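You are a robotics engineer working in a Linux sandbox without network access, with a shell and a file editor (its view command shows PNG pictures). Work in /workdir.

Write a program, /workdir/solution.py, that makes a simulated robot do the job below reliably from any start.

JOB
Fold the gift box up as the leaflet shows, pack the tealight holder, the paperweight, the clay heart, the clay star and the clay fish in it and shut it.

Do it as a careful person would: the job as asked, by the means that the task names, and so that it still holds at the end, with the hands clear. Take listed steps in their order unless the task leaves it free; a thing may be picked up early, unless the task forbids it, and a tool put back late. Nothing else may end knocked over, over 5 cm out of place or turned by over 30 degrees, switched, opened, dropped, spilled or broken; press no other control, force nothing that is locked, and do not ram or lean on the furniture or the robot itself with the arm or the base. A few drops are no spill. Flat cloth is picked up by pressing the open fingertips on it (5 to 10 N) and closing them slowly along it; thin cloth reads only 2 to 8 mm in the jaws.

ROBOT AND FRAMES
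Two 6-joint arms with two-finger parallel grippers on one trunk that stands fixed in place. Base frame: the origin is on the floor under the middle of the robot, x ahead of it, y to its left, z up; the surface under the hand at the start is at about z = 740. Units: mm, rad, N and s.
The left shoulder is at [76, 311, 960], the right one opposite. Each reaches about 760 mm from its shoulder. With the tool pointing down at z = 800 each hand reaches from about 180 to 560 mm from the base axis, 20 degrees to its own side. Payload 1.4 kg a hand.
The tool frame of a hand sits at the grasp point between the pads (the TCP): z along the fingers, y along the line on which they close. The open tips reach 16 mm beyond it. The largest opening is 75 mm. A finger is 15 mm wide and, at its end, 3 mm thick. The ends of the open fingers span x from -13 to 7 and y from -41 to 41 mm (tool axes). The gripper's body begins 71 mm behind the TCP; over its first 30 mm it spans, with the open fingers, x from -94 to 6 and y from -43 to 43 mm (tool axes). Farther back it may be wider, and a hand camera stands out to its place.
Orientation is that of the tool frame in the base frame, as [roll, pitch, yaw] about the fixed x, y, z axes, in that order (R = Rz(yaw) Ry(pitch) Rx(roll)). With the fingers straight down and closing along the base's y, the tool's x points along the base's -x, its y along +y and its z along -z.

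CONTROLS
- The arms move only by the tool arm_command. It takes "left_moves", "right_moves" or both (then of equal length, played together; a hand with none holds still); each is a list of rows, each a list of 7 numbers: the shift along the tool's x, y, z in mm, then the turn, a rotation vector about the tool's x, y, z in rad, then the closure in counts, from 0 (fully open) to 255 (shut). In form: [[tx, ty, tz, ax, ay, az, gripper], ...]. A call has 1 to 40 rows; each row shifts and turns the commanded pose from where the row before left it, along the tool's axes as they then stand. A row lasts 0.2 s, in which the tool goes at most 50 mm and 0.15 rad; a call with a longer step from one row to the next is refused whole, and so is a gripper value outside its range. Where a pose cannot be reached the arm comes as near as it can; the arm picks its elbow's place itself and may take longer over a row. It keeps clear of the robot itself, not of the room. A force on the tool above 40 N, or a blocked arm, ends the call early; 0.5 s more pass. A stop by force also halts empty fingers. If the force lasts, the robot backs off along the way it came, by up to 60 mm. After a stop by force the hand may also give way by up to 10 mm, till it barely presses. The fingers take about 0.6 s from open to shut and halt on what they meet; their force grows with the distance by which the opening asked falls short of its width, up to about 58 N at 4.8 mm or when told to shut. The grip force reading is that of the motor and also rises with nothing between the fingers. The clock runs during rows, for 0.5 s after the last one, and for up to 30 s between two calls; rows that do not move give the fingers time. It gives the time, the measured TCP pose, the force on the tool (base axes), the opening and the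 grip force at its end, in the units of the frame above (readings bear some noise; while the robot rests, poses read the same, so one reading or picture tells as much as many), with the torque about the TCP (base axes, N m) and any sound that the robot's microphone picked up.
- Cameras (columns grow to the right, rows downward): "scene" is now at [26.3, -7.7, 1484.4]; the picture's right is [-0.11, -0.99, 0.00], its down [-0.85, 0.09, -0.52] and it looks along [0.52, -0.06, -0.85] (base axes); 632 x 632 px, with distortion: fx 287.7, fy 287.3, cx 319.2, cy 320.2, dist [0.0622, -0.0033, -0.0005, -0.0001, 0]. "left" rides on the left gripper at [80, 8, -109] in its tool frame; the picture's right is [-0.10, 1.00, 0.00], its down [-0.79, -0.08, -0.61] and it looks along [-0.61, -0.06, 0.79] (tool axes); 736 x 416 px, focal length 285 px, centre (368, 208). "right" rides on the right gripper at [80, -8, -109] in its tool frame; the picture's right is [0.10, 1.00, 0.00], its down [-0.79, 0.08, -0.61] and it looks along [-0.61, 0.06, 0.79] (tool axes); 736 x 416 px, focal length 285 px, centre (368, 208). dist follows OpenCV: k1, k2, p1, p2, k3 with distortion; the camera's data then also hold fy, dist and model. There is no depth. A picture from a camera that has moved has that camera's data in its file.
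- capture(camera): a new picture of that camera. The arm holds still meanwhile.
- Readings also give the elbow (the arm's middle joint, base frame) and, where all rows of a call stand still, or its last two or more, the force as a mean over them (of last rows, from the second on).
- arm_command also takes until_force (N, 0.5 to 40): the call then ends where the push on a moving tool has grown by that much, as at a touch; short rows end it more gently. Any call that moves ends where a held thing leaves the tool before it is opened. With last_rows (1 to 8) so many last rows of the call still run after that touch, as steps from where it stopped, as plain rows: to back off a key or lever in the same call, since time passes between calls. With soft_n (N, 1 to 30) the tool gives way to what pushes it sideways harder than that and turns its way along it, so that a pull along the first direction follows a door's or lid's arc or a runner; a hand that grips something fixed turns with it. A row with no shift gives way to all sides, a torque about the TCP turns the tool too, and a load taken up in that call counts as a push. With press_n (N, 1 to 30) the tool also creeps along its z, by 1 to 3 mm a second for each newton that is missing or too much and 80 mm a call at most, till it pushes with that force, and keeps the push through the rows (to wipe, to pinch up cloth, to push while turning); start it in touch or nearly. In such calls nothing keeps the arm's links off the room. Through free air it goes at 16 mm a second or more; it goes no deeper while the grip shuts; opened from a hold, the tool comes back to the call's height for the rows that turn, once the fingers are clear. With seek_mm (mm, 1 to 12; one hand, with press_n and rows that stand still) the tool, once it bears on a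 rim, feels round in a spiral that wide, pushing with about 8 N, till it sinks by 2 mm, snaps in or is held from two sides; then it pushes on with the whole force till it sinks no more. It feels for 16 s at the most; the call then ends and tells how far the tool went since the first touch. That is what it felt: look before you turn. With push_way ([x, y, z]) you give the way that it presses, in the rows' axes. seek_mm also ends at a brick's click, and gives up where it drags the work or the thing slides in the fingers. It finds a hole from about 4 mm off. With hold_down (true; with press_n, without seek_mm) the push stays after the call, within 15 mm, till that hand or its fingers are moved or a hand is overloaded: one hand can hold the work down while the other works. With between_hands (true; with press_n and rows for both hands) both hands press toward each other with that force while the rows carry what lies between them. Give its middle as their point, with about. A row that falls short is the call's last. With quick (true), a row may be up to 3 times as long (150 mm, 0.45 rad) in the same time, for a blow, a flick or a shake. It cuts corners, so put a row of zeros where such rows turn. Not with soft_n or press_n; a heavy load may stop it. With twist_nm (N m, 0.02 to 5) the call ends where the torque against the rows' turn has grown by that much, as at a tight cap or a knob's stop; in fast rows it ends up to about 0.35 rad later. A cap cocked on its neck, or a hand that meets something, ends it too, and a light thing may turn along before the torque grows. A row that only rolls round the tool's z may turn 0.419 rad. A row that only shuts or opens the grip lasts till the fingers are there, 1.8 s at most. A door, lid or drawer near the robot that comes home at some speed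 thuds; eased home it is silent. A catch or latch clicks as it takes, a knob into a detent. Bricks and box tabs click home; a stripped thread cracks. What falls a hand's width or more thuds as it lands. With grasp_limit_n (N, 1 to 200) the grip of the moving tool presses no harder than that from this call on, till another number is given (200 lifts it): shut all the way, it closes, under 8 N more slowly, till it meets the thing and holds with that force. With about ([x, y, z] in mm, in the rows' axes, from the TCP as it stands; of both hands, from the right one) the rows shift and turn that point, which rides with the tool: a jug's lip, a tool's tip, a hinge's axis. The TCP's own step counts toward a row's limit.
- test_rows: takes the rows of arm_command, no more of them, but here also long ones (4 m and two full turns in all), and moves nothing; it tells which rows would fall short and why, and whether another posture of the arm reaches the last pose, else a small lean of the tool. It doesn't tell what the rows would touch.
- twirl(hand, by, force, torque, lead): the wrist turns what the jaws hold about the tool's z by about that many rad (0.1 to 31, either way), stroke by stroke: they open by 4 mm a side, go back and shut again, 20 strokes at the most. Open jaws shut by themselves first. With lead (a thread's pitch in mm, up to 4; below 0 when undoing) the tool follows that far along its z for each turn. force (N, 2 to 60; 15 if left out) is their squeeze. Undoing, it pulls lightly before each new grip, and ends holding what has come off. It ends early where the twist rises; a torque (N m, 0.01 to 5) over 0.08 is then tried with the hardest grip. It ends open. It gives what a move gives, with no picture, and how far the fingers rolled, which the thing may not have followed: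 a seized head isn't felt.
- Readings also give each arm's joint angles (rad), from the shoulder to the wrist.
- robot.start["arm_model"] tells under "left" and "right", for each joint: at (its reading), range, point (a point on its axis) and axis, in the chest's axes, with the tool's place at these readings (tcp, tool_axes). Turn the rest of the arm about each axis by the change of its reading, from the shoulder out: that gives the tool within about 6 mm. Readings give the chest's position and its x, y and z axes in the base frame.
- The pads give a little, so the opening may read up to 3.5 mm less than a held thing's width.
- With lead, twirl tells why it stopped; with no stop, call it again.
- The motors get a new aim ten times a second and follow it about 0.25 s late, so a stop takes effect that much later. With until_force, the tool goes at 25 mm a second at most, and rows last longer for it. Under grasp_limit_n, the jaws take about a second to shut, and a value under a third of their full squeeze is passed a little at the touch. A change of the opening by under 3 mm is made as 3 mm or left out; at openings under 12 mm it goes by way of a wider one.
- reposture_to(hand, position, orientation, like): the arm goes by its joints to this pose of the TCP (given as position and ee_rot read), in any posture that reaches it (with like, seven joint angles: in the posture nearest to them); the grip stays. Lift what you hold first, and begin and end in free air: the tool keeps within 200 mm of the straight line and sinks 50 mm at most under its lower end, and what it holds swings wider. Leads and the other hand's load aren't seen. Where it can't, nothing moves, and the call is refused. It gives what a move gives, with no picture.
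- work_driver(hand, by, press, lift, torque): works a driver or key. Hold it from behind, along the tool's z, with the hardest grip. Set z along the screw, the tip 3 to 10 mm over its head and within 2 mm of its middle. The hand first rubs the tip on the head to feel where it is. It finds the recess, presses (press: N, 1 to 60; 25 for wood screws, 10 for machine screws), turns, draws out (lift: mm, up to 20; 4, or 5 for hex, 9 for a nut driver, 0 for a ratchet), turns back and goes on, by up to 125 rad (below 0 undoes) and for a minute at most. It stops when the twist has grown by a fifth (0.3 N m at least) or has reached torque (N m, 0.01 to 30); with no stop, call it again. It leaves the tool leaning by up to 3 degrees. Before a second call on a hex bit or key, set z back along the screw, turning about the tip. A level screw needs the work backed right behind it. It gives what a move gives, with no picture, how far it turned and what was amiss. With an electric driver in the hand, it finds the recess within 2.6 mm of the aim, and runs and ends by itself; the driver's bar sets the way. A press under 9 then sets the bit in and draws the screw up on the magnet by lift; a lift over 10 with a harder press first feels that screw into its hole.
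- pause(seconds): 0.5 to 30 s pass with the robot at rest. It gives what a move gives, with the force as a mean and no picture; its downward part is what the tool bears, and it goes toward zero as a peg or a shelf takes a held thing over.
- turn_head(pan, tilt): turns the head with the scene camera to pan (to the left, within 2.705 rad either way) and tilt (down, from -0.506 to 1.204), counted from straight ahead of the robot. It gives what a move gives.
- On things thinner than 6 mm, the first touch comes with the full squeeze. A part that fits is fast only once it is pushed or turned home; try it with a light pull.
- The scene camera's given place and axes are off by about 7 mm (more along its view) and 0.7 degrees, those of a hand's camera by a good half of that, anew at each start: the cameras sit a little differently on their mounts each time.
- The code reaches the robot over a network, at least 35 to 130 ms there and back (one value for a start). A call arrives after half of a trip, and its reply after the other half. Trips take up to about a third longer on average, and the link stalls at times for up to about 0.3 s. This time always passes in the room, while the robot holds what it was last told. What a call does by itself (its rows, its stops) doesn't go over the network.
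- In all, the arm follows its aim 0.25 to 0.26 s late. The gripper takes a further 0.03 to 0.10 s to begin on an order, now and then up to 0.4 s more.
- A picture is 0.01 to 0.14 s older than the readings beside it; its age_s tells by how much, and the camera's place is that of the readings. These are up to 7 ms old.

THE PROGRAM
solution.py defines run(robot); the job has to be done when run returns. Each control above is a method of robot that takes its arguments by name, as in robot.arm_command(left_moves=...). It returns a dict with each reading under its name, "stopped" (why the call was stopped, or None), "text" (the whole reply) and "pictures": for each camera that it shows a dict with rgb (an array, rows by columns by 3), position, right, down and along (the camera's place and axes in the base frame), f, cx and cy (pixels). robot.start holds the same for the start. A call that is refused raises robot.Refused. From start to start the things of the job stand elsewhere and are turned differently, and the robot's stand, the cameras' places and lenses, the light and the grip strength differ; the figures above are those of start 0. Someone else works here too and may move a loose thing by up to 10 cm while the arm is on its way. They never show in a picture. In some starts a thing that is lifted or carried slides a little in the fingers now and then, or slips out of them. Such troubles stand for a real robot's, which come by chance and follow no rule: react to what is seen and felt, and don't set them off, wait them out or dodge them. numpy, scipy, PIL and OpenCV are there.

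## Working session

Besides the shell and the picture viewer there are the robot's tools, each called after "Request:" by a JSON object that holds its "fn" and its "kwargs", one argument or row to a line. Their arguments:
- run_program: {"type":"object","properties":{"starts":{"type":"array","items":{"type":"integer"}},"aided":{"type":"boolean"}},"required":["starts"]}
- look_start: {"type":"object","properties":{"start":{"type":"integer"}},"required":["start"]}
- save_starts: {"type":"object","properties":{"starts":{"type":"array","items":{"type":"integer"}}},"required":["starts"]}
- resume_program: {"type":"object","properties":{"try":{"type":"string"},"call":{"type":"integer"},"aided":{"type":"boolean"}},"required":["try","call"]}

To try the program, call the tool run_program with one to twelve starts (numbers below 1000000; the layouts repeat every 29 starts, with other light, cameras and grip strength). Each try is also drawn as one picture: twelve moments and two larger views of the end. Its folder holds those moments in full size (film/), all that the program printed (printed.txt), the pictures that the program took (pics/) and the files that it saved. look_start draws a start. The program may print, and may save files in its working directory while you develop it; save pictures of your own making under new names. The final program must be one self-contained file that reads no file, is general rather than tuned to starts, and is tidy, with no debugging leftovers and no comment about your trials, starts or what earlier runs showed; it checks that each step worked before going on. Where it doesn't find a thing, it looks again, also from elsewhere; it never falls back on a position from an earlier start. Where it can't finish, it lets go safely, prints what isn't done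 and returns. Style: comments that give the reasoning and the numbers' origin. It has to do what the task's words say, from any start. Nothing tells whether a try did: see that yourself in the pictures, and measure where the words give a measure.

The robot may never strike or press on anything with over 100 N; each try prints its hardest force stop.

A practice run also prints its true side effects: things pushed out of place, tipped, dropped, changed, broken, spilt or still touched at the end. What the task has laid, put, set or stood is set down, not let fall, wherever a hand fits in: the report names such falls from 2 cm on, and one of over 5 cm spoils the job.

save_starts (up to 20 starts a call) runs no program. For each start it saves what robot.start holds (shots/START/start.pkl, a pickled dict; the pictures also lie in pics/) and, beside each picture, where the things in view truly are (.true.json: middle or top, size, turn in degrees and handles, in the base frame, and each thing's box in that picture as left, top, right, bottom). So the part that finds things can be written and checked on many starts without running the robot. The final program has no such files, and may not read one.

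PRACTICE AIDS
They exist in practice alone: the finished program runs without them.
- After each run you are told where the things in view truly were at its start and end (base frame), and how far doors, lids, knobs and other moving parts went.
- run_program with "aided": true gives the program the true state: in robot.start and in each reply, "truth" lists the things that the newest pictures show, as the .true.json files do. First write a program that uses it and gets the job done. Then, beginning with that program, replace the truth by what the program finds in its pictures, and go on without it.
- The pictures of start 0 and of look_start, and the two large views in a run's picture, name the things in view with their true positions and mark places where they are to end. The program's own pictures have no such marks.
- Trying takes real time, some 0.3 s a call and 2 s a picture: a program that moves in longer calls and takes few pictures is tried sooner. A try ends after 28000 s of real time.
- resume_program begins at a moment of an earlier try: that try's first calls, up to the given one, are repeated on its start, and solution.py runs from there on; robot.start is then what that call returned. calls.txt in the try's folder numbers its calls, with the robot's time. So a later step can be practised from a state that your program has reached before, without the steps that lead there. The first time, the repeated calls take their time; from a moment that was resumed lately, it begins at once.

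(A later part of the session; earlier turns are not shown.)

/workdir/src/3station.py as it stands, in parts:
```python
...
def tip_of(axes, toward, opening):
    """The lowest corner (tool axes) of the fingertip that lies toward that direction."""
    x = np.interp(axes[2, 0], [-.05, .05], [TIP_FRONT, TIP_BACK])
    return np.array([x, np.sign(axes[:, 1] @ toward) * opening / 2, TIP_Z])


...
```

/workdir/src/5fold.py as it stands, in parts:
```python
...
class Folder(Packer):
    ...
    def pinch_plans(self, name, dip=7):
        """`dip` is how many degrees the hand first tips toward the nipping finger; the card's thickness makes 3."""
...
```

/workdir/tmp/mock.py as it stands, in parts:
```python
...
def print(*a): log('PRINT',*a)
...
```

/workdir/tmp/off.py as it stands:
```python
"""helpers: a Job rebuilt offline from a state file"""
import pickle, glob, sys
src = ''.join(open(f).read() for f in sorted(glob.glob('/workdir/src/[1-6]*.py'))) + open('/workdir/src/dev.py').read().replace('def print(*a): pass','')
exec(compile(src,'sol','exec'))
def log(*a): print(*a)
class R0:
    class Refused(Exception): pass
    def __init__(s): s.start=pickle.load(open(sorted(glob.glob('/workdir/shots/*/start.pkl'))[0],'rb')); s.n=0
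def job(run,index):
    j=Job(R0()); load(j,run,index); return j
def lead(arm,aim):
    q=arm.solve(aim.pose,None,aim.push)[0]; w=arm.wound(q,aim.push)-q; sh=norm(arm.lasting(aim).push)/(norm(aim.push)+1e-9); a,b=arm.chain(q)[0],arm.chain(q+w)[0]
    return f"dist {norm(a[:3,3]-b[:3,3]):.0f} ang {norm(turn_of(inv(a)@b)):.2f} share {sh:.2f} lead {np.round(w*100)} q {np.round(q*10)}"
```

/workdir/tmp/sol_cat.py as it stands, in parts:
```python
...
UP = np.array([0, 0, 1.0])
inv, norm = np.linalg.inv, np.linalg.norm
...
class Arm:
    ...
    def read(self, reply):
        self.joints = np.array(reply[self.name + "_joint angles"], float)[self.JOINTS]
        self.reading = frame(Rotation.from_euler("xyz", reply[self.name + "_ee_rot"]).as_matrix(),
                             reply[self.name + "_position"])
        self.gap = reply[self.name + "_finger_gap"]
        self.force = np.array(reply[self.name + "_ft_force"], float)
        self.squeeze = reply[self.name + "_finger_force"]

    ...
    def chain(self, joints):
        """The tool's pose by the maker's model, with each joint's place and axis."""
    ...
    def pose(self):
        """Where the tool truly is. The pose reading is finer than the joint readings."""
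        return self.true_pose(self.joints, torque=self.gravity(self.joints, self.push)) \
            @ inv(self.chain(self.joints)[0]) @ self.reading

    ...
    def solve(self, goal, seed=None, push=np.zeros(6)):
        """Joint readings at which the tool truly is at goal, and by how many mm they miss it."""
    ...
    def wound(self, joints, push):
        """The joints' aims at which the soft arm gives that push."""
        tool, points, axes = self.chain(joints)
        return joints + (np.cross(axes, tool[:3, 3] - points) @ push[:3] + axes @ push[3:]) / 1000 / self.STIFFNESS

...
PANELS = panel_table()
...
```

Request:
{"fn": "run_program", "kwargs": {
  "starts": [18,14,15,19,10,3,7,5,26],
  "aided": true
}}

```text
start 18: the program ran to its end; ended at 1507 s after 563 calls; force stops 1, the hardest at 40 N; side effects: none; picture: runs/079_start18/film.png
truly, at the start (base frame, mm): gift box middle [412.0, 99.0, 741.0], turned -178.0 degrees; tealight holder middle [312.0, -414.0, 749.0], turned 127.0 degrees; gift box inside top [412.0, 97.0, 743.0], turned -178.0 degrees; paperweight middle [535.0, -299.0, 749.0], turned -63.0 degrees; clay heart middle [388.0, 496.0, 748.0], turned 177.0 degrees; clay star middle [292.0, 346.0, 748.0], turned -171.0 degrees; clay fish middle [554.0, 331.0, 748.0], turned 111.0 degrees; gift box right lid wing middle [307.0, -127.0, 741.0], turned to 0.0 degrees (shut 90.0, open 0.0); gift box right back ear middle [294.0, -17.0, 741.0], turned to 0.0 degrees (shut 90.0, open 0.0); gift box lid middle [419.0, -121.0, 741.0], turned to 0.0 degrees (shut 90.0, open 0.0); gift box back wall middle [416.0, -14.0, 741.0], turned to -0.0 degrees (shut 90.0, open 0.0); gift box lid flap middle [422.0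, -223.0, 741.0], turned to 0.0 degrees (shut 90.0, open 0.0); gift box right side middle [290.0, 95.0, 741.0], turned to 0.0 degrees (shut 90.0, open 0.0); gift box left lid wing middle [531.0, -120.0, 741.0], turned to 0.0 degrees (shut 90.0, open 0.0); gift box left back ear middle [538.0, -9.0, 741.0], turned to 0.0 degrees (shut 90.0, open 0.0); gift box left side middle [534.0, 102.0, 741.0], turned to 0.0 degrees (shut 90.0, open 0.0)
truly, at the end (base frame, mm): gift box middle [398.0, 87.0, 741.0], turned -174.0 degrees; tealight holder middle [351.0, 40.0, 752.0], turned -166.0 degrees; gift box inside top [398.0, 86.0, 743.0], turned -174.0 degrees; paperweight middle [451.0, 54.0, 752.0], turned 72.0 degrees; clay heart middle [349.0, 106.0, 751.0], turned 129.0 degrees; clay star middle [444.0, 113.0, 751.0], turned 11.0 degrees; clay fish middle [398.0, 62.0, 751.0], turned 87.0 degrees; gift box inner wall middle [387.0, 192.0, 786.0], turned to 55.3 degrees (shut 90.0, open 0.0); gift box front wall middle [386.0, 195.0, 755.0], turned to 32.6 degrees (shut 90.0, open 0.0); gift box right front ear middle [320.0, 165.0, 768.0], turned to 84.9 degrees (shut 90.0, open 0.0); gift box left front ear middle [458.0, 178.0, 769.0], turned to 88.2 degrees (shut 90.0, open 0.0)
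truly, parts that move: gift box right lid wing turns from 90 (shut) to 0 (open) degrees: 0 at the start, 0 to 160.9 on the way, 94.2 at the end; gift box right back ear turns from 90 (shut) to 0 (open) degrees: 0 at the start, -24.6 to 161.4 on the way, 89.6 at the end; gift box lid turns from 90 (shut) to 0 (open) degrees: 0 at the start, -0.7 to 88.2 on the way, 51.5 at the end; gift box back wall turns from 90 (shut) to 0 (open) degrees: -0 at the start, -1.7 to 90.5 on the way, 44 at the end; gift box lid flap turns from 90 (shut) to 0 (open) degrees: 0 at the start, -0.1 to 117.3 on the way, 59.6 at the end; gift box right side turns from 90 (shut) to 0 (open) degrees: 0 at the start, 0 to 145 on the way, 87 at the end; gift box left lid wing turns from 90 (shut) to 0 (open) degrees: 0 at the start, 0 to 162.1 on the way, 94.5 at the end; gift box left back ear turns from 90 (shut) to 0 (open) degrees: 0 at the start, -14 to 156.3 on the way, 89.6 at the end

start 14: the program ran to its end; ended at 829 s after 297 calls; force stops 0; side effects: none; picture: runs/079_start14/film.png
truly, at the start (base frame, mm): gift box middle [481.0, 68.0, 741.0], turned -169.0 degrees; tealight holder middle [411.0, -412.0, 749.0], turned 85.0 degrees; gift box inside top [482.0, 67.0, 743.0], turned -169.0 degrees; paperweight middle [696.0, -373.0, 749.0], turned -143.0 degrees; clay heart middle [471.0, 371.0, 748.0], turned -2.0 degrees; clay star middle [384.0, 308.0, 748.0], turned 85.0 degrees; clay fish middle [586.0, 373.0, 748.0], turned -150.0 degrees; gift box right front ear middle [340.0, 155.0, 741.0], turned to -0.0 degrees (shut 90.0, open 0.0); gift box right side middle [361.0, 45.0, 741.0], turned to 0.0 degrees (shut 90.0, open 0.0); gift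 box front wall middle [460.0, 179.0, 741.0], turned to -0.0 degrees (shut 90.0, open 0.0); gift box wall top middle [454.0, 207.0, 741.0], turned to -0.0 degrees (shut 90.0, open 0.0); gift box inner wall middle [449.0, 235.0, 741.0], turned to -0.0 degrees (shut 90.0, open 0.0); gift box right back ear middle [383.0, -65.0, 741.0], turned to 0.0 degrees (shut 90.0, open 0.0); gift box left front ear middle [579.0, 202.0, 741.0], turned to -0.0 degrees (shut 90.0, open 0.0); gift box back wall middle [503.0, -42.0, 741.0], turned to -0.0 degrees (shut 90.0, open 0.0); gift box lid flap middle [543.0, -247.0, 741.0], turned to 0.0 degrees (shut 90.0, open 0.0)
truly, at the end (base frame, mm): gift box middle [405.0, 4.0, 742.0], turned -180.0 degrees; tealight holder middle [411.0, -412.0, 749.0], turned 85.0 degrees; gift box inside top [405.0, 3.0, 743.0], turned -180.0 degrees; paperweight middle [696.0, -373.0, 749.0], turned -143.0 degrees; clay heart middle [471.0, 371.0, 748.0], turned -2.0 degrees; clay star middle [384.0, 308.0, 748.0], turned 85.0 degrees; clay fish middle [586.0, 373.0, 748.0], turned -150.0 degrees; gift box lid flap middle [406.0, -318.0, 742.0], turned to 0.0 degrees (shut 90.0, open 0.0); gift box right lid wing middle [293.0, -219.0, 742.0], turned to 0.0 degrees (shut 90.0, open 0.0); gift box lid middle [405.0, -215.0, 742.0], turned to -0.0 degrees (shut 90.0, open 0.0); gift box inner wall middle [404.0, 173.0, 747.0], turned to 8.1 degrees (shut 90.0, open 0.0); gift box wall top middle [404.0, 145.0, 742.0], turned to 2.9 degrees (shut 90.0, open 0.0); gift box left lid wing middle [517.0, -218.0, 742.0], turned to 0.1 degrees (shut 90.0, open 0.0); gift box front wall middle [404.0, 117.0, 742.0], turned to -0.0 degrees (shut 90.0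, open 0.0); gift box right front ear middle [335.0, 89.0, 769.0], turned to 85.9 degrees (shut 90.0, open 0.0)
truly, parts that move: gift box right front ear turns from 90 (shut) to 0 (open) degrees: -0 at the start, -21.2 to 147.1 on the way, 85.9 at the end; gift box right side turns from 90 (shut) to 0 (open) degrees: 0 at the start, 0 to 143.8 on the way, 86.2 at the end; gift box front wall turns from 90 (shut) to 0 (open) degrees: -0 at the start, -0.2 to 0.6 on the way, -0 at the end; gift box wall top turns from 90 (shut) to 0 (open) degrees: -0 at the start, -0.2 to 2.9 on the way, 2.9 at the end; gift box inner wall turns from 90 (shut) to 0 (open) degrees: -0 at the start, -0.4 to 8.1 on the way, 8.1 at the end; gift box right back ear turns from 90 (shut) to 0 (open) degrees: 0 at the start, -21.2 to 161.6 on the way, 93.5 at the end; gift box left front ear turns from 90 (shut) to 0 (open) degrees: -0 at the start, -12.2 to 147.2 on the way, 85.8 at the end; gift box back wall turns from 90 (shut) to 0 (open) degrees: -0 at the start, -1.8 to 0.1 on the way, 0 at the end

start 15: the program ran to its end; ended at 770 s after 257 calls; force stops 0; side effects: none; picture: runs/079_start15/film.png
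truly, at the start (base frame, mm): gift box middle [484.0, 75.0, 741.0], turned 172.0 degrees; tealight holder middle [413.0, -497.0, 749.0], turned 97.0 degrees; gift box inside top [484.0, 74.0, 743.0], turned 172.0 degrees; paperweight middle [643.0, -338.0, 749.0], turned -160.0 degrees; clay heart middle [421.0, 387.0, 748.0], turned 126.0 degrees; clay star middle [701.0, 327.0, 748.0], turned 129.0 degrees; clay fish middle [768.0, 234.0, 748.0], turned -109.0 degrees; gift box lid flap middle [438.0, -243.0, 741.0], turned to 0.0 degrees (shut 90.0, open 0.0); gift box right lid wing middle [342.0, -129.0, 741.0], turned to 0.0 degrees (shut 90.0, open 0.0); gift box right front ear middle [379.0, 204.0, 741.0], turned to -0.0 degrees (shut 90.0, open 0.0); gift box inner wall middle [508.0, 243.0, 741.0], turned to -0.0 degrees (shut 90.0, open 0.0); gift box lid middle [453.0, -142.0, 741.0], turned to 0.0 degrees (shut 90.0, open 0.0)
truly, at the end (base frame, mm): gift box middle [380.0, 21.0, 742.0], turned 180.0 degrees; tealight holder middle [413.0, -497.0, 749.0], turned 97.0 degrees; gift box inside top [380.0, 19.0, 743.0], turned 180.0 degrees; paperweight middle [643.0, -338.0, 749.0], turned -160.0 degrees; clay heart middle [421.0, 387.0, 748.0], turned 126.0 degrees; clay star middle [701.0, 327.0, 748.0], turned 129.0 degrees; clay fish middle [768.0, 234.0, 748.0], turned -109.0 degrees; gift box lid flap middle [378.0, -301.0, 742.0], turned to 0.0 degrees (shut 90.0, open 0.0); gift box right lid wing middle [267.0, -201.0, 742.0], turned to 0.1 degrees (shut 90.0, open 0.0); gift box lid middle [379.0, -198.0, 741.0], turned to 0.1 degrees (shut 90.0, open 0.0); gift box inner wall middle [381.0, 191.0, 742.0], turned to 0.1 degrees (shut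 90.0, open 0.0); gift box left lid wing middle [491.0, -202.0, 742.0], turned to 0.1 degrees (shut 90.0, open 0.0); gift box wall top middle [381.0, 162.0, 742.0], turned to 0.6 degrees (shut 90.0, open 0.0); gift box front wall middle [381.0, 133.0, 742.0], turned to 0.1 degrees (shut 90.0, open 0.0); gift box right front ear middle [304.0, 107.0, 775.0], turned to 85.5 degrees (shut 90.0, open 0.0)
truly, parts that move: gift box lid flap turns from 90 (shut) to 0 (open) degrees: 0 at the start, 0 to 0.1 on the way, 0 at the end; gift box right lid wing turns from 90 (shut) to 0 (open) degrees: 0 at the start, 0 to 0.1 on the way, 0.1 at the end; gift box right front ear turns from 90 (shut) to 0 (open) degrees: -0 at the start, -21.8 to 146.7 on the way, 85.5 at the end; gift box inner wall turns from 90 (shut) to 0 (open) degrees: -0 at the start, -0 to 0.2 on the way, 0.1 at the end; gift box lid turns from 90 (shut) to 0 (open) degrees: 0 at the start, -0.2 to 1.9 on the way, 0.1 at the end; gift box wall top turns from 90 (shut) to 0 (open) degrees: -0 at the start, -0.2 to 0.6 on the way, 0.6 at the end; gift box front wall turns from 90 (shut) to 0 (open) degrees: -0 at the start, -0.1 to 0.7 on the way, 0.1 at the end; gift box right back ear turns from 90 (shut) to 0 (open) degrees: 0 at the start, -21.8 to 161.7 on the way, 96.8 at the end

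start 19: the program ran to its end; ended at 828 s after 302 calls; force stops 0; side effects: none; picture: runs/079_start19/film.png
truly, at the start (base frame, mm): gift box middle [442.0, 10.0, 741.0], turned -172.0 degrees; tealight holder middle [539.0, -443.0, 749.0], turned -73.0 degrees; gift box inside top [443.0, 8.0, 743.0], turned -172.0 degrees; paperweight middle [371.0, -439.0, 749.0], turned -78.0 degrees; clay heart middle [316.0, 271.0, 748.0], turned -161.0 degrees; clay star middle [740.0, 274.0, 748.0], turned -146.0 degrees; clay fish middle [551.0, 265.0, 748.0], turned -42.0 degrees; gift box right lid wing middle [361.0, -226.0, 741.0], turned to 0.0 degrees (shut 90.0, open 0.0); gift box right back ear middle [337.0, -117.0, 741.0], turned to 0.0 degrees (shut 90.0, open 0.0); gift box lid middle [472.0, -208.0, 741.0], turned to 0.0 degrees (shut 90.0, open 0.0); gift box back wall middle [457.0, -101.0, 741.0], turned to -0.0 degrees (shut 90.0, open 0.0); gift box right side middle [321.0, -7.0, 741.0], turned to 0.0 degrees (shut 90.0, open 0.0); gift box lid flap middle [486.0, -309.0, 741.0], turned to 0.0 degrees (shut 90.0, open 0.0); gift box right front ear middle [306.0, 105.0, 741.0], turned to -0.0 degrees (shut 90.0, open 0.0); gift box left lid wing middle [583.0, -196.0, 741.0], turned to 0.0 degrees (shut 90.0, open 0.0); gift box left back ear middle [578.0, -85.0, 741.0], turned to 0.0 degrees (shut 90.0, open 0.0)
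truly, at the end (base frame, mm): gift box middle [385.0, 11.0, 741.0], turned -177.0 degrees; tealight holder middle [539.0, -443.0, 749.0], turned -73.0 degrees; gift box inside top [385.0, 9.0, 743.0], turned -177.0 degrees; paperweight middle [371.0, -439.0, 749.0], turned -78.0 degrees; clay heart middle [316.0, 271.0, 748.0], turned -161.0 degrees; clay star middle [740.0, 274.0, 748.0], turned -146.0 degrees; clay fish middle [551.0, 265.0, 748.0], turned -42.0 degrees; gift box lid flap middle [399.0, -311.0, 742.0], turned to 0.0 degrees (shut 90.0, open 0.0); gift box right lid wing middle [283.0, -216.0, 742.0], turned to 0.1 degrees (shut 90.0, open 0.0); gift box lid middle [395.0, -208.0, 742.0], turned to -0.1 degrees (shut 90.0, open 0.0); gift box inner wall middle [378.0, 177.0, 756.0], turned to 17.7 degrees (shut 90.0, open 0.0); gift box wall top middle [379.0, 152.0, 742.0], turned to 12.3 degrees (shut 90.0, open 0.0); gift box left lid wing middle [507.0, -207.0, 742.0], turned to 0.1 degrees (shut 90.0, open 0.0); gift box front wall middle [380.0, 123.0, 741.0], turned to -0.0 degrees (shut 90.0, open 0.0); gift box right front ear middle [313.0, 93.0, 769.0], turned to 85.7 degrees (shut 90.0, open 0.0)
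truly, parts that move: gift box right lid wing turns from 90 (shut) to 0 (open) degrees: 0 at the start, 0 to 0.1 on the way, 0.1 at the end; gift box right back ear turns from 90 (shut) to 0 (open) degrees: 0 at the start, -24.1 to 161.4 on the way, 93.7 at the end; gift box lid turns from 90 (shut) to 0 (open) degrees: 0 at the start, -0.2 to 1.4 on the way, -0.1 at the end; gift box back wall turns from 90 (shut) to 0 (open) degrees: -0 at the start, -1.8 to 0.2 on the way, 0.1 at the end; gift box right side turns from 90 (shut) to 0 (open) degrees: 0 at the start, -0.2 to 144.8 on the way, 86.6 at the end; gift box lid flap turns from 90 (shut) to 0 (open) degrees: 0 at the start, 0 to 0.1 on the way, 0 at the end; gift box right front ear turns from 90 (shut) to 0 (open) degrees: -0 at the start, -24.1 to 146.8 on the way, 85.7 at the end; gift box left lid wing turns from 90 (shut) to 0 (open) degrees: 0 at the start, 0 to 0.1 on the way, 0.1 at the end

start 10: the program ran to its end; ended at 1316 s after 486 calls; force stops 0; side effects: none; picture: runs/079_start10/film.png
truly, at the start (base frame, mm): gift box middle [439.0, 125.0, 741.0], turned 154.0 degrees; tealight holder middle [750.0, -305.0, 749.0], turned 3.0 degrees; gift box inside top [438.0, 124.0, 743.0], turned 154.0 degrees; paperweight middle [434.0, -492.0, 749.0], turned -91.0 degrees; clay heart middle [341.0, 372.0, 748.0], turned -44.0 degrees; clay star middle [695.0, 285.0, 748.0], turned -36.0 degrees; clay fish middle [444.0, 429.0, 748.0], turned -167.0 degrees; gift box right lid wing middle [242.0, -27.0, 741.0], turned to 0.0 degrees (shut 90.0, open 0.0); gift box right side middle [329.0, 178.0, 741.0], turned to 0.0 degrees (shut 90.0, open 0.0); gift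 box lid middle [344.0, -72.0, 741.0], turned to -0.0 degrees (shut 90.0, open 0.0); gift box right front ear middle [378.0, 280.0, 741.0], turned to -0.0 degrees (shut 90.0, open 0.0); gift box lid flap middle [300.0, -165.0, 741.0], turned to 0.0 degrees (shut 90.0, open 0.0); gift box right back ear middle [281.0, 77.0, 741.0], turned to 0.0 degrees (shut 90.0, open 0.0); gift box back wall middle [391.0, 24.0, 741.0], turned to -0.0 degrees (shut 90.0, open 0.0); gift box front wall middle [488.0, 227.0, 741.0], turned to -0.0 degrees (shut 90.0, open 0.0); gift box wall top middle [500.0, 253.0, 741.0], turned to -0.0 degrees (shut 90.0, open 0.0)
truly, at the end (base frame, mm): gift box middle [387.0, 8.0, 741.0], turned 180.0 degrees; tealight holder middle [337.0, -35.0, 752.0], turned 111.0 degrees; gift box inside top [387.0, 7.0, 743.0], turned 180.0 degrees; paperweight middle [435.0, -33.0, 752.0], turned 69.0 degrees; clay heart middle [331.0, 42.0, 751.0], turned -92.0 degrees; clay star middle [436.0, 35.0, 751.0], turned 27.0 degrees; clay fish middle [391.0, -18.0, 751.0], turned 89.0 degrees; gift box lid flap middle [386.0, -257.0, 866.0], turned to 56.8 degrees (shut 90.0, open 0.0); gift box right lid wing middle [295.0, -184.0, 813.0], turned to 90.7 degrees (shut 90.0, open 0.0); gift box lid middle [386.0, -194.0, 796.0], turned to 32.7 degrees (shut 90.0, open 0.0); gift box left lid wing middle [477.0, -184.0, 813.0], turned to 92.9 degrees (shut 90.0, open 0.0); gift box wall top middle [387.0, 92.0, 793.0], turned to 82.4 degrees (shut 90.0, open 0.0); gift box front wall middle [387.0, 95.0, 767.0], turned to 89.5 degrees (shut 90.0, open 0.0)
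truly, parts that move: gift box right lid wing turns from 90 (shut) to 0 (open) degrees: 0 at the start, 0 to 154.9 on the way, 90.7 at the end; gift box right side turns from 90 (shut) to 0 (open) degrees: 0 at the start, 0 to 143.1 on the way, 88.7 at the end; gift box lid turns from 90 (shut) to 0 (open) degrees: -0 at the start, -0.2 to 86.9 on the way, 32.7 at the end; gift box right front ear turns from 90 (shut) to 0 (open) degrees: -0 at the start, -19.4 to 147.2 on the way, 89.6 at the end; gift box lid flap turns from 90 (shut) to 0 (open) degrees: 0 at the start, -0.1 to 99.6 on the way, 56.8 at the end; gift box right back ear turns from 90 (shut) to 0 (open) degrees: 0 at the start, -19.4 to 161.1 on the way, 77.2 at the end; gift box back wall turns from 90 (shut) to 0 (open) degrees: -0 at the start, -1.6 to 5.7 on the way, 4.8 at the end; gift box front wall turns from 90 (shut) to 0 (open) degrees: -0 at the start, -0.1 to 90.4 on the way, 89.5 at the end

start 3: the program ran to its end; ended at 1424 s after 541 calls; force stops 1, the hardest at 40 N; side effects: none; picture: runs/079_start3/film.png
truly, at the start (base frame, mm): gift box middle [435.0, 96.0, 741.0], turned -157.0 degrees; tealight holder middle [533.0, -295.0, 749.0], turned 38.0 degrees; gift box inside top [436.0, 95.0, 743.0], turned -157.0 degrees; paperweight middle [293.0, -335.0, 749.0], turned -45.0 degrees; clay heart middle [433.0, 447.0, 748.0], turned -18.0 degrees; clay star middle [331.0, 348.0, 748.0], turned 175.0 degrees; clay fish middle [546.0, 384.0, 748.0], turned -92.0 degrees; gift box inner wall middle [369.0, 252.0, 741.0], turned to -0.0 degrees (shut 90.0, open 0.0); gift box wall top middle [380.0, 226.0, 741.0], turned to -0.0 degrees (shut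 90.0, open 0.0); gift box front wall middle [391.0, 199.0, 741.0], turned to -0.0 degrees (shut 90.0, open 0.0); gift box right front ear middle [279.0, 152.0, 741.0], turned to -0.0 degrees (shut 90.0, open 0.0); gift box left front ear middle [503.0, 248.0, 741.0], turned to -0.0 degrees (shut 90.0, open 0.0); gift box right side middle [323.0, 48.0, 741.0], turned to 0.0 degrees (shut 90.0, open 0.0); gift box left side middle [548.0, 144.0, 741.0], turned to 0.0 degrees (shut 90.0, open 0.0); gift box back wall middle [480.0, -7.0, 741.0], turned to -0.0 degrees (shut 90.0, open 0.0); gift box right back ear middle [367.0, -55.0, 741.0], turned to 0.0 degrees (shut 90.0, open 0.0)
truly, at the end (base frame, mm): gift box middle [377.0, 60.0, 741.0], turned -174.0 degrees; clay star middle [420.0, 98.0, 751.0], turned 51.0 degrees; gift box wall top middle [369.0, 143.0, 793.0], turned to 85.9 degrees (shut 90.0, open 0.0); gift box front wall middle [369.0, 147.0, 767.0], turned to 89.5 degrees (shut 90.0, open 0.0); gift box inner wall middle [369.0, 140.0, 768.0], turned to 94.6 degrees (shut 90.0, open 0.0)
truly, parts that move: gift box inner wall turns from 90 (shut) to 0 (open) degrees: -0 at the start, -0 to 108.7 on the way, 94.6 at the end; gift box wall top turns from 90 (shut) to 0 (open) degrees: -0 at the start, -0.2 to 137.9 on the way, 85.9 at the end; gift box front wall turns from 90 (shut) to 0 (open) degrees: -0 at the start, -0.2 to 90.6 on the way, 89.5 at the end; gift box right front ear turns from 90 (shut) to 0 (open) degrees: -0 at the start, -27.9 to 147 on the way, 89.6 at the end; gift box left front ear turns from 90 (shut) to 0 (open) degrees: -0 at the start, -26.4 to 147.3 on the way, 89.6 at the end; gift box right side turns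 from 90 (shut) to 0 (open) degrees: 0 at the start, 0 to 146.5 on the way, 89.8 at the end; gift box left side turns from 90 (shut) to 0 (open) degrees: 0 at the start, 0 to 145.7 on the way, 89.4 at the end; gift box back wall turns from 90 (shut) to 0 (open) degrees: -0 at the start, -1.6 to 90.5 on the way, 87.1 at the end

start 7: the program ran to its end; ended at 1385 s after 533 calls; force stops 0; side effects: none; picture: runs/079_start7/film.png
truly, at the start (base frame, mm): gift box middle [467.0, 103.0, 741.0], turned 171.0 degrees; tealight holder middle [445.0, -311.0, 749.0], turned -39.0 degrees; gift box inside top [467.0, 101.0, 743.0], turned 171.0 degrees; paperweight middle [332.0, -418.0, 749.0], turned -173.0 degrees; clay heart middle [383.0, 508.0, 748.0], turned 57.0 degrees; clay star middle [334.0, 372.0, 748.0], turned -63.0 degrees; clay fish middle [457.0, 442.0, 748.0], turned 103.0 degrees; gift box right front ear middle [364.0, 233.0, 741.0], turned to -0.0 degrees (shut 90.0, open 0.0); gift box right side middle [346.0, 122.0, 741.0], turned to 0.0 degrees (shut 90.0, open 0.0); gift box wall top middle [489.0, 242.0, 741.0], turned to -0.0 degrees (shut 90.0, open 0.0); gift box front wall middle [485.0, 214.0, 741.0], turned to -0.0 degrees (shut 90.0, open 0.0); gift box inner wall middle [493.0, 271.0, 741.0], turned to -0.0 degrees (shut 90.0, open 0.0); gift box lid flap middle [417.0, -215.0, 741.0], turned to 0.0 degrees (shut 90.0, open 0.0); gift box right back ear middle [329.0, 12.0, 741.0], turned to 0.0 degrees (shut 90.0, open 0.0); gift box left front ear middle [605.0, 195.0, 741.0], turned to -0.0 degrees (shut 90.0, open 0.0); gift box back wall middle [449.0, -8.0, 741.0], turned to -0.0 degrees (shut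 90.0, open 0.0)
truly, at the end (base frame, mm): gift box middle [394.0, 137.0, 741.0], turned -171.0 degrees; tealight holder middle [350.0, 82.0, 752.0], turned 14.0 degrees; gift box inside top [394.0, 135.0, 743.0], turned -171.0 degrees; clay heart middle [345.0, 146.0, 751.0], turned 0.0 degrees; clay star middle [439.0, 157.0, 751.0], turned 162.0 degrees; clay fish middle [400.0, 106.0, 751.0], turned 86.0 degrees; gift box wall top middle [376.0, 251.0, 785.0], turned to 69.1 degrees (shut 90.0, open 0.0); gift box inner wall middle [380.0, 225.0, 793.0], turned to 47.1 degrees (shut 90.0, open 0.0); gift box front wall middle [378.0, 238.0, 762.0], turned to 53.1 degrees (shut 90.0, open 0.0); gift box right side middle [298.0, 122.0, 767.0], turned to 88.5 degrees (shut 90.0, open 0.0); gift box left side middle [490.0, 152.0, 767.0], turned to 88.5 degrees (shut 90.0, open 0.0); gift box lid flap middle [403.0, 76.0, 943.0], turned to 68.7 degrees (shut 90.0, open 0.0)
truly, parts that move: gift box right front ear turns from 90 (shut) to 0 (open) degrees: -0 at the start, -27.4 to 147 on the way, 89.2 at the end; gift box right side turns from 90 (shut) to 0 (open) degrees: 0 at the start, 0 to 146 on the way, 88.5 at the end; gift box wall top turns from 90 (shut) to 0 (open) degrees: -0 at the start, -0.3 to 146.1 on the way, 69.1 at the end; gift box front wall turns from 90 (shut) to 0 (open) degrees: -0 at the start, -0.1 to 90.7 on the way, 53.1 at the end; gift box inner wall turns from 90 (shut) to 0 (open) degrees: -0 at the start, -0 to 110.1 on the way, 47.1 at the end; gift box lid flap turns from 90 (shut) to 0 (open) degrees: 0 at the start, -0.1 to 134.1 on the way, 68.7 at the end; gift box right back ear turns from 90 (shut) to 0 (open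) degrees: 0 at the start, -27.3 to 161.4 on the way, 90 at the end; gift box left front ear turns from 90 (shut) to 0 (open) degrees: -0 at the start, -9.1 to 147 on the way, 89.2 at the end

start 5: the program ran to its end; ended at 954 s after 347 calls; force stops 2, the hardest at 40 N; side effects: none; picture: runs/079_start5/film.png
truly, at the start (base frame, mm): gift box middle [403.0, 32.0, 741.0], turned 168.0 degrees; tealight holder middle [416.0, -411.0, 749.0], turned 24.0 degrees; gift box inside top [403.0, 30.0, 743.0], turned 168.0 degrees; paperweight middle [269.0, -363.0, 749.0], turned 143.0 degrees; clay heart middle [280.0, 313.0, 748.0], turned 90.0 degrees; clay star middle [439.0, 317.0, 748.0], turned 133.0 degrees; clay fish middle [221.0, 392.0, 748.0], turned -80.0 degrees; gift box back wall middle [380.0, -78.0, 741.0], turned to -0.0 degrees (shut 90.0, open 0.0); gift box inner wall middle [437.0, 198.0, 741.0], turned to -0.0 degrees (shut 90.0, open 0.0); gift box right back ear middle [261.0, -53.0, 741.0], turned to 0.0 degrees (shut 90.0, open 0.0); gift box wall top middle [432.0, 170.0, 741.0], turned to -0.0 degrees (shut 90.0, open 0.0); gift box right front ear middle [306.0, 167.0, 741.0], turned to -0.0 degrees (shut 90.0, open 0.0); gift box lid middle [358.0, -183.0, 741.0], turned to 0.0 degrees (shut 90.0, open 0.0); gift box front wall middle [426.0, 142.0, 741.0], turned to -0.0 degrees (shut 90.0, open 0.0); gift box right lid wing middle [248.0, -163.0, 741.0], turned to 0.0 degrees (shut 90.0, open 0.0); gift box right side middle [283.0, 57.0, 741.0], turned to 0.0 degrees (shut 90.0, open 0.0)
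truly, at the end (base frame, mm): gift box middle [382.0, 15.0, 741.0], turned -180.0 degrees; tealight holder middle [416.0, -411.0, 749.0], turned 24.0 degrees; gift box inside top [382.0, 13.0, 743.0], turned -180.0 degrees; paperweight middle [324.0, -412.0, 749.0], turned 143.0 degrees; clay heart middle [280.0, 313.0, 748.0], turned 90.0 degrees; clay star middle [439.0, 317.0, 748.0], turned 133.0 degrees; clay fish middle [221.0, 392.0, 748.0], turned -80.0 degrees; gift box lid flap middle [382.0, -307.0, 742.0], turned to 0.0 degrees (shut 90.0, open 0.0); gift box right lid wing middle [270.0, -208.0, 742.0], turned to 0.2 degrees (shut 90.0, open 0.0); gift box lid middle [382.0, -205.0, 742.0], turned to -0.1 degrees (shut 90.0, open 0.0); gift box inner wall middle [382.0, 176.0, 763.0], turned to 16.6 degrees (shut 90.0, open 0.0); gift box left lid wing middle [494.0, -208.0, 742.0], turned to 0.1 degrees (shut 90.0, open 0.0); gift box wall top middle [382.0, 155.0, 743.0], turned to 28.7 degrees (shut 90.0, open 0.0); gift box front wall middle [382.0, 127.0, 741.0], turned to -0.0 degrees (shut 90.0, open 0.0); gift box right front ear middle [312.0, 100.0, 769.0], turned to 86.2 degrees (shut 90.0, open 0.0)
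truly, parts that move: gift box back wall turns from 90 (shut) to 0 (open) degrees: -0 at the start, -1.4 to 0.2 on the way, 0.1 at the end; gift box inner wall turns from 90 (shut) to 0 (open) degrees: -0 at the start, -0 to 32.9 on the way, 16.6 at the end; gift box right back ear turns from 90 (shut) to 0 (open) degrees: 0 at the start, -25.8 to 161.1 on the way, 93.6 at the end; gift box wall top turns from 90 (shut) to 0 (open) degrees: -0 at the start, -0.2 to 52.8 on the way, 28.7 at the end; gift box right front ear turns from 90 (shut) to 0 (open) degrees: -0 at the start, -25.9 to 147.5 on the way, 86.2 at the end; gift box lid turns from 90 (shut) to 0 (open) degrees: 0 at the start, -0.2 to 1.1 on the way, -0.1 at the end; gift box front wall turns from 90 (shut) to 0 (open) degrees: -0 at the start, -0.1 to 1 on the way, -0 at the end; gift box right lid wing turns from 90 (shut) to 0 (open) degrees: 0 at the start, 0 to 0.2 on the way, 0.2 at the end

start 26: the program ran to its end; ended at 1365 s after 506 calls; force stops 0; side effects: none; picture: runs/079_start26/film.png
truly, at the start (base frame, mm): gift box middle [455.0, 105.0, 741.0], turned 171.0 degrees; tealight holder middle [310.0, -420.0, 749.0], turned -49.0 degrees; gift box inside top [454.0, 103.0, 743.0], turned 171.0 degrees; paperweight middle [374.0, -331.0, 749.0], turned -76.0 degrees; clay heart middle [536.0, 359.0, 748.0], turned -34.0 degrees; clay star middle [233.0, 238.0, 748.0], turned 116.0 degrees; clay fish middle [313.0, 429.0, 748.0], turned 161.0 degrees; gift box right lid wing middle [309.0, -97.0, 741.0], turned to 0.0 degrees (shut 90.0, open 0.0); gift box lid middle [420.0, -112.0, 741.0], turned to 0.0 degrees (shut 90.0, open 0.0); gift box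 right front ear middle [352.0, 235.0, 741.0], turned to -0.0 degrees (shut 90.0, open 0.0); gift box right back ear middle [316.0, 14.0, 741.0], turned to 0.0 degrees (shut 90.0, open 0.0); gift box right side middle [334.0, 124.0, 741.0], turned to 0.0 degrees (shut 90.0, open 0.0); gift box lid flap middle [403.0, -213.0, 741.0], turned to 0.0 degrees (shut 90.0, open 0.0); gift box back wall middle [437.0, -6.0, 741.0], turned to -0.0 degrees (shut 90.0, open 0.0); gift box front wall middle [473.0, 215.0, 741.0], turned to -0.0 degrees (shut 90.0, open 0.0); gift box wall top middle [477.0, 244.0, 741.0], turned to -0.0 degrees (shut 90.0, open 0.0)
truly, at the end (base frame, mm): gift box middle [381.0, 52.0, 741.0], turned -178.0 degrees; tealight holder middle [332.0, 16.0, 752.0], turned 13.0 degrees; gift box inside top [381.0, 50.0, 743.0], turned -178.0 degrees; paperweight middle [428.0, 20.0, 752.0], turned 47.0 degrees; clay heart middle [327.0, 86.0, 751.0], turned -11.0 degrees; clay star middle [427.0, 95.0, 751.0], turned 49.0 degrees; clay fish middle [380.0, 27.0, 751.0], turned 90.0 degrees; gift box wall top middle [376.0, 183.0, 769.0], turned to 71.0 degrees (shut 90.0, open 0.0); gift box inner wall middle [377.0, 159.0, 782.0], turned to 58.1 degrees (shut 90.0, open 0.0); gift box front wall middle [377.0, 161.0, 754.0], turned to 28.2 degrees (shut 90.0, open 0.0); gift box right front ear middle [311.0, 132.0, 767.0], turned to 91.6 degrees (shut 90.0, open 0.0); gift box left front ear middle [445.0, 137.0, 766.0], turned to 91.0 degrees (shut 90.0, open 0.0)
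truly, parts that move: gift box right lid wing turns from 90 (shut) to 0 (open) degrees: 0 at the start, 0 to 156.5 on the way, 91.4 at the end; gift box lid turns from 90 (shut) to 0 (open) degrees: 0 at the start, -0.6 to 90.3 on the way, 78.4 at the end; gift box right front ear turns from 90 (shut) to 0 (open) degrees: -0 at the start, -27.9 to 147.1 on the way, 91.6 at the end; gift box right back ear turns from 90 (shut) to 0 (open) degrees: 0 at the start, -27.9 to 161.4 on the way, 91.6 at the end; gift box right side turns from 90 (shut) to 0 (open) degrees: 0 at the start, 0 to 146.7 on the way, 88.1 at the end; gift box lid flap turns from 90 (shut) to 0 (open) degrees: 0 at the start, -0.1 to 102.1 on the way, 30.7 at the end; gift box back wall turns from 90 (shut) to 0 (open) degrees: -0 at the start, -1.1 to 90.5 on the way, 88.7 at the end; gift box front wall turns from 90 (shut) to 0 (open) degrees: -0 at the start, -0.2 to 90.6 on the way, 28.2 at the end
```

```bash
cd /workdir; dev/s 079
```

```text
start3 1307s/1715r looks 4:3 11:8 | 6:T[the edge of the far side slipped out of ] 11:T[stopped in row 8 (left hand): the force ] 11:left 11:T[the edge of the top slipped out of the p] 11:leftx2 20:err3.,4.4,7.3 20:err3.2,-1.1,0.4 DONE call 541 real 1909
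start5 540s/760r looks 4:2 11:11 | 5:T[the edge of the near side slipped out of] 6:T[the edge of the far side slipped out of ] 11:left 11:T[the edge of the top slipped out of the p] 11:T[stopped in row 8 (left hand): the force ]x2 11:T[the edge of the top slipped out of the p]x6 FAILED Trouble('the edge of the top does not come up')
start7 1156s/1526r looks 4:3 20:4 | 6:T[the edge of the far side slipped out of ] 11:left 20:err8.2,-20.3,2.7 FAILED elf.attempt(lambda: action(attempt), guesses)
start10 1260s/1668r looks 4:2 6:3 16:2 20:1 | 6:T[the edge of the far side slipped out of ] 11:left 12:T[the edge of the far wing slipped out of ] 14:T[the edge of the flap slipped out of the ] 20:err-5.1,2.7,4.8 FAILED r, (*_, take, hoist, drop, near, push, leave) = self.begin(self.back_plans, spots[:3], -14 * UP, {"back": 90, "lid": 20}
start14 564s/768r looks 6:3 10:2 11:6 | 6:T[the edge of the far side slipped out of ] 11:T[the edge of the top slipped out of the p]x3 11:left 11:T[the edge of the top slipped out of the p] 11:left 11:T[the edge of the top slipped out of the p] 11:left 11:T[the edge of the top slipped out of the p] FAILED Trouble('the edge of the top does not come up')
start15 545s/751r looks 4:3 6:4 9:5 | 1:missx3 6:T[the edge of the far side slipped out of ] 6:err-3.8,-0.2,1.4 FAILED Trouble('could not fold the near back ear in')
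start18 1338s/1802r looks 4:3 11:9 20:3 | 6:T[the edge of the far side slipped out of ] 11:left 11:T[the edge of the top slipped out of the p] 11:left 11:T[the edge of the top slipped out of the p] 11:T[stopped in row 8 (left hand): the force ] 11:left 13:T[the edge of the near wing slipped out of] 14:err-1.1,4.5,-0.0 15:err-1.1,4.5,-0.0 16:err-0.9,4.6,-0.0 17:err-0.9,4.6,-0.0 18:err0.2,4.1,0.3 19:err-0.2,3.2,-0.1 FAILED elf.attempt(lambda: action(attempt), guesses)
start19 564s/759r looks 6:3 11:6 | 6:T[the edge of the far side slipped out of ] 6:err-3.7,0.7,0.6 11:left 11:T[the edge of the top slipped out of the p] 11:left 11:T[the edge of the top slipped out of the p] 11:left 11:T[the edge of the top slipped out of the p]x4 FAILED Trouble('the edge of the top does not come up')
start26 1252s/1611r looks 4:3 11:7 | 11:left 11:T[the edge of the top slipped out of the p] 11:left 11:T[the edge of the top slipped out of the p] 11:left 14:err-0.5,3.1,-0.2 14:err0.2,7.8,-0.1 15:err0.3,7.9,-0.2 16:err0.4,7.9,-0.2 17:err0.4,7.8,-0.2 18:err1.4,8.,-0.4 19:err1.5,7.3,-0.4 20:err0.7,33.4,1.7 20:err4.8,-23.3,1.5 DONE call 506 real 1805
```

```bash
cd /workdir; for s in 19 14 5 26 7; do echo "--- $s"; awk '/near side up/{p=1} /near front ear/{p=0} /roll the front/{p=1} /far wing up/{p=0} p' runs/079_start$s/out.txt | grep 'met \|tipped\|!!' | cut -c1-125 | sed 's/err .*//; s/; the commanded.*//' | head -12; done
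```

```text
--- 19
    met l miss [-2.6 -2.4  4.3]  gap 63.6 0.2 tilt [-0.4  0.4 -0. ] 
    tipped l miss [-1.2 -2.1  0.1]  gap 58.1 7.0 tilt [-0.8  0.7  0.5] ns=32.5 
    met l miss [ 0.6 -1.3 -1. ]  gap 64.1 0.7 tilt [ 0.1 -0.5 -0.2] 
    tipped l miss [ 0.1 -2.7  0.6]  gap 54.7 0.1 tilt [ 0.3 -0.3 -0.3] fs=7.3 
    met l miss [-2.3  1.9 -1.5]  gap 71.5 0.9 tilt [ 0.4  0.  -0. ] 
  !! 587.2 stopped in row 36 (left hand): the held thing left the tool
    tipped l miss [-4.2 -2.1  0.8]  gap 60.0 0.1 tilt [-0.2  0.9 -0.2] inner=2.0 top=2.5 
    met l miss [-0.4  2.4 -1.6]  gap 71.0 0.3 tilt [0.8 0.  0. ] 
  !! 632.9 stopped in row 37 (left hand): the held thing left the tool
    tipped l miss [ 0.2 -3.9  0.6]  gap 60.2 0.1 tilt [-0.8 -0.2 -0.2] inner=4.6 
    met l miss [-1.   3.3 -1.7]  gap 71.0 1.5 tilt [ 0.9 -0.  -0.4] 
  !! 678.2 stopped in row 36 (left hand): the held thing left the tool
--- 14
    met l miss [-2.7 -1.9  5.2]  gap 64.0 0.6 tilt [-0.8  0.8  0.2] 
    tipped l miss [-1.5 -2.   1.3]  gap 56.4 6.4 tilt [-0.7  0.5  0.7] ns=32.7 
    met l miss [-0.6  0.2  0.9]  gap 64.0 0.7 tilt [0.  0.2 0.1] 
    tipped l miss [-0.9 -1.8  1.7]  gap 53.6 0.0 tilt [-0.6  0.3 -0. ] fs=8.6 
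    met l miss [ 0.2  1.8 -0.6]  gap 70.8 0.5 tilt [ 0.5 -0.2 -0. ] 
    tipped l miss [0.1 3.6 1.8]  gap 60.8 0.1 tilt [ 0.7  0.2 -0.1] nfe=92.9 
    met l miss [-0.4  1.9 -0.7]  gap 71.0 0.1 tilt [ 0.6 -0.1  0.1] 
    tipped l miss [-0.4  4.   2.3]  gap 60.6 0.0 tilt [ 1.1  0.1 -0.3] nfe=91.5 
    met l miss [-0.1  1.9 -0.6]  gap 70.8 0.7 tilt [0.3 0.1 0.1] 
    tipped l miss [-0.1  4.4  2.6]  gap 59.2 0.1 tilt [ 1.   0.  -0.5] nfe=91.1 
    met l miss [-0.2  2.1 -0.3]  gap 71.0 0.3 tilt [0.3 0.1 0. ] 
  !! 714.6 stopped in row 36 (left hand): the held thing left the tool
--- 5
    met l miss [-1.4  0.4 -1.1]  gap 64.2 0.7 tilt [0.  0.4 0.1] 
    tipped l miss [-2.4  0.9  1.5]  gap 53.6 0.2 tilt [-0.5  0.9  0.3] ns=7.6 
    met l miss [0.5 0.1 0.1]  gap 64.5 0.9 tilt [-0.2 -0.  -0. ] 
    tipped l miss [-0.6 -1.7  2.1]  gap 51.5 0.0 tilt [-0.2 -0.1 -0.1] fs=7.9 
    met l miss [-1.1  2.1 -0.9]  gap 71.2 0.6 tilt [ 0.5 -0.   0.1] 
  !! 562.7 stopped in row 36 (left hand): the held thing left the tool
    tipped l miss [-2.8 -0.8  1.5]  gap 60.1 0.0 tilt [-0.3  0.6 -0.3] inner=2.2 
    met l miss [-0.5  2.6 -1.2]  gap 71.0 0.2 tilt [ 0.7 -0.1 -0. ] 
    tipped l miss [-0.4 -0.6  1.7]  gap 60.1 4.1 tilt [ 0.5 -0.2 -0.1] inner=18.6 top=17.6 
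  !! 632.6 stopped in row 8 (left hand): the force on the tool passed its limit at 40 N (the readings are from after the stop
    met l miss [-1.7  4.9 -1. ]  gap 71.0 0.5 tilt [0.9 0.1 0.1] 
    tipped l miss [-1.6  1.6  1.8]  gap 59.5 4.1 tilt [ 0.9 -0.  -0.3] inner=26.7 top=21.0 
--- 26
    met l miss [-2.4 -0.2  4.3]  gap 63.6 0.2 tilt [0.  0.8 0.1] 
    tipped l miss [-1.1  0.3 -1. ]  gap 56.6 6.9 tilt [-0.1  0.3  0.5] ns=33.3 
    met l miss [ 1.3  0.7 -2.4]  gap 63.9 0.0 tilt [ 0.1 -0.6 -0.1] 
    tipped l miss [-0.1 -0.1 -1. ]  gap 58.2 6.4 tilt [ 0.6 -1.   0.1] fs=25.8 
    met l miss [-1.6  2.  -2. ]  gap 70.7 1.4 tilt [ 0.6 -0.  -0.1] 
  !! 568.6 stopped in row 36 (left hand): the held thing left the tool
    tipped l miss [-3.1 -0.8 -0.2]  gap 60.1 0.0 tilt [-0.4  0.6 -0.7] inner=2.4 
    met l miss [-1.7  3.  -2.1]  gap 71.1 0.9 tilt [ 0.5  0.1 -0.1] 
  !! 613.3 stopped in row 37 (left hand): the held thing left the tool
    tipped l miss [-3.4  0.4  0.5]  gap 58.5 0.1 tilt [ 0.3  0.7 -0.4] inner=5.4 
    met l miss [-1.3  3.9 -2.5]  gap 71.1 1.1 tilt [ 1.2 -0.1  0. ] 
    tipped l miss [-1.4  1.5  0. ]  gap 60.7 5.2 tilt [ 0.7  0.1 -0.3] inner=24.9 top=18.0 
--- 7
    met l miss [ 2.8 -2.6  3.8]  gap 64.8 1.1 tilt [-0.4 -0.8 -0.1] 
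    tipped l miss [-0.7 -1.7 -0.7]  gap 58.1 7.5 tilt [-0.6  0.1  0.5] ns=26.8 
    met l miss [ 1.4 -1.9 -1.6]  gap 64.4 0.1 tilt [-0.4 -0.7 -0.2] 
    tipped l miss [ 0.  -2.7 -0. ]  gap 54.2 0.1 tilt [-0.1 -0.6 -0.3] fs=7.9 
    met l miss [-1.9  1.8 -1.5]  gap 70.7 0.4 tilt [0.6 0.3 0.4] 
    tipped l miss [-1.7  0.6 -0.6]  gap 63.0 5.9 tilt [0.5 0.4 0.3] inner=15.7 top=18.2 nfe=88.1 
  !! 710.2 stopped in row 13 (left hand): the held thing left the tool
```

```bash
cd /workdir; cat > tmp/w2.py <<'EOF'
exec(open('/workdir/tmp/off.py').read())
for run in ('079_start19','079_start14'):
  j=job(run,5)
  for name in ('near side','far side','top','far wing','near wing','flap'):
    p=max(j.pinch_plans(name),key=lambda p:p.score); a=p.parts[1][28]; arm=p.arm
    out=j.box[:3,:3]@PANELS[name].out; tip=a.pose[:3,:3]@tip_of(inv(j.box)[:3,:3]@a.pose[:3,:3],-PANELS[name].out,a.opening+11)
    o=[]
    for press in (16,20):
      for P in (4,6,8,10):
        F=-press*UP-P*out; b=a._replace(push=np.r_[F,np.cross(tip,F)]); q=arm.solve(b.pose,None,b.push)[0]; w=arm.wound(q,b.push)
        o.append(f"{norm((arm.chain(w)[0]-arm.chain(q)[0])[:3,3])-3.3*norm(F):4.0f}")
    print(f"{name:10}",*o,np.round((w-q)*100),round(p.margin))
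EOF
python tmp/w2.py
```

```text
near side   -15   -9   -1    8  -22  -17  -10   -2 [ -4.   7.   1. -25.  16.  -7.] 10
far side     67   80   93  105   74   88  100  112 [  3.  13.  11.  35. -11.   7.] 20
top          -5    3   11   19  -10   -3    5   13 [  3.   6.   0. -31. -18.   8.] 44
far wing     57   73   87  101   62   77   92  106 [ 1. 12. 11. 36. -8.  7.] 32
near wing    42   41   42   44   52   51   50   51 [-6. 12.  6. -1. 26. -6.] 19
flap        -13   -8   -4    1  -19  -15  -10   -5 [  4.   7.   3. -14. -23.   7.] 53
near side   -11   -5    2   11  -16  -12   -5    2 [ -4.   8.   1. -26.  16.  -7.] 14
far side     86   99  112  124   97  111  123  135 [ 3. 15. 12. 40. -3.  6.] -19
top          -6    1    8   15  -11   -5    2    9 [  4.   7.   1. -27. -18.   8.] 48
far wing     66   81   95  109   72   87  102  115 [ 1. 14. 12. 37. -0.  6.] -32
near wing    47   46   47   49   58   57   57   58 [-6. 13.  6. -3. 27. -6.] 5
flap         -5   -1    4    9   -9   -5   -0    5 [  5.   9.   3. -14. -23.   7.] 48
```

```bash
cd /workdir; for s in 18 7 26 3; do echo "--- $s"; awk '/roll the front/{p=1} /far wing up/{p=0} p' runs/079_start$s/out.txt | grep 'snap\|heard\|^ look\|dwelt' | tail -7| cut -c1-150 | sed 's/box \[.*fit/fit/'; awk '/far wing up/{p=1} /shut the box/{p=0} p' runs/079_start$s/out.txt | grep ' front=\|inner=\|top=\|heard' | cut -c1-150;  done
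```

```text
--- 18
 look 768 fit 0.000 front=0(-0.0) top=20(21.6) inner=11(10.3) 
    dwelt l miss [ 0.9 -4.6  3.8]  gap 0.0 34.8  err [-0.5  0.4] -0.2
 look 804 fit 0.000 front=4(1.2) top=84(80.7) inner=3(10.6) 
    dwelt l miss [0.3 1.7 0.8]  gap 2.2 30.9  inner=7.4 top=64.7 front=45.4 err [-0.7 -0.7] -0.1
 look 837 fit 0.000 front=24(22.9) top=77(78.6) inner=12(9.4) 
    snap l miss [0.8 2.2 1.4]  gap 8.7 26.6  inner=110.1 top=70.0 fs=88.3 err [0. 0.] -0.5
 look 894 fit 0.000 front=90(89.8) top=78(69.8) inner=84() 
    hold l miss [-0.4 -1.4  0.1] x [-3.3 -0.5 11. ] gap 0.0 38.7  inner=108.4 
    follow 7 gain 0.80 miss [-3.7 -0.  -4.3] slid 0.0 nw=134.3 inner=96.1
--- 7
 look 602 fit 0.000 front=2(0.0) top=24(30.2) inner=12(6.2) 
    dwelt l miss [-0.3  3.1  0.6]  gap 0.0 43.6  err [ 0.7 -0.7] 0.8
 look 639 fit 0.000 front=1(0.0) top=81(85.3) inner=9(6.3) 
    dwelt l miss [-0.2  0.9 -0.5]  gap 2.4 29.4  inner=3.8 top=68.4 front=45.2 err [ 0.1 -1.3] 0.7
 look 675 fit 0.000 front=25(22.9) top=79(83.6) inner=10(5.4) 
    snap l miss [-0.9  1.8  1.5]  gap 8.8 32.0  inner=110.1 top=70.0 fs=88.3 err [-0.1 -0.9] 0.6
 look 728 fit 0.000 front=90(89.8) top=82(69.9) inner=84(108.2) 
    hold l miss [-2.2 -1.9 -1.9] x [-3.6 -0.9 16. ] gap 0.0 43.2  inner=108.1 
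    tipped l miss [-0.1 -1.7 -0.6]  gap 50.4 6.8 tilt [-1.   0.6  0.1] nw=26.9 inner=100.5 
    hold r miss [ 0.5  0.7 -0.7] x [ 5.2  0.2 21.9] gap 0.0 42.3  nw=10.3 inner=97.9 
--- 26
 look 704 fit 0.000 front=-1(0.0) top=21(18.0) inner=10(12.8) 
    dwelt l miss [ 0.  -4.9  2.7]  gap 0.0 44.7  inner=21.5 top=136.0 err [0.2 0.6] -0.3
 look 738 fit 0.000 front=1(1.1) top=85(78.3) inner=5(13.0) 
    dwelt l miss [1.6 0.8 0.5]  gap 2.3 30.6  inner=9.4 top=63.3 front=45.1 err [ 0.3 -0.4] -0.2
 look 770 fit 0.000 front=25(22.7) top=78(77.0) inner=10(11.5) 
    snap l miss [-0.4  2.5  0.6]  gap 8.7 30.5  inner=110.2 top=69.9 err [0.5 0.6] -0.2
 look 826 fit 0.000 front=90(89.8) top=78(69.8) inner=84() 
    hold l miss [-3.8 -1.5 -2.5] x [-4.8  4.  16.1] gap 0.0 43.1  ns=89.9 inner=108.4 
    tipped l miss [-0.9 -1.7 -1.4]  gap 50.3 7.4 tilt [-1.2  0.3  0.2] nw=27.4 inner=101.8 
    hold r miss [ 0.9  1.4 -0.3] x [ 7.5 -0.2 20.4] gap 0.0 45.6  nw=10.6 inner=99.3 
--- 3
    dwelt l miss [-0.4 -3.1  0.3]  gap 0.0 40.0  err [ 1.9 -0.6] 1.1
 look 774 fit 0.000 front=1(0.4) top=83(79.9) inner=5(8.9) 
    dwelt l miss [-0.7  0.4  0.9]  gap 2.2 29.8  inner=6.6 top=67.4 front=43.0 err [ 2.  -1.6] 1.0
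 look 805 fit 0.000 front=21(21.4) top=80(79.2) inner=9(8.0) 
    snap l miss [-1.7  2.3  1.2]  gap 8.3 56.4  inner=108.7 top=71.5 err [ 2. -1.] 1.1
  !! 851.1 None ['heard: click, click']
 look 860 fit 0.000 front=89(89.5) top=79(82.4) inner=84(96.7) 
```

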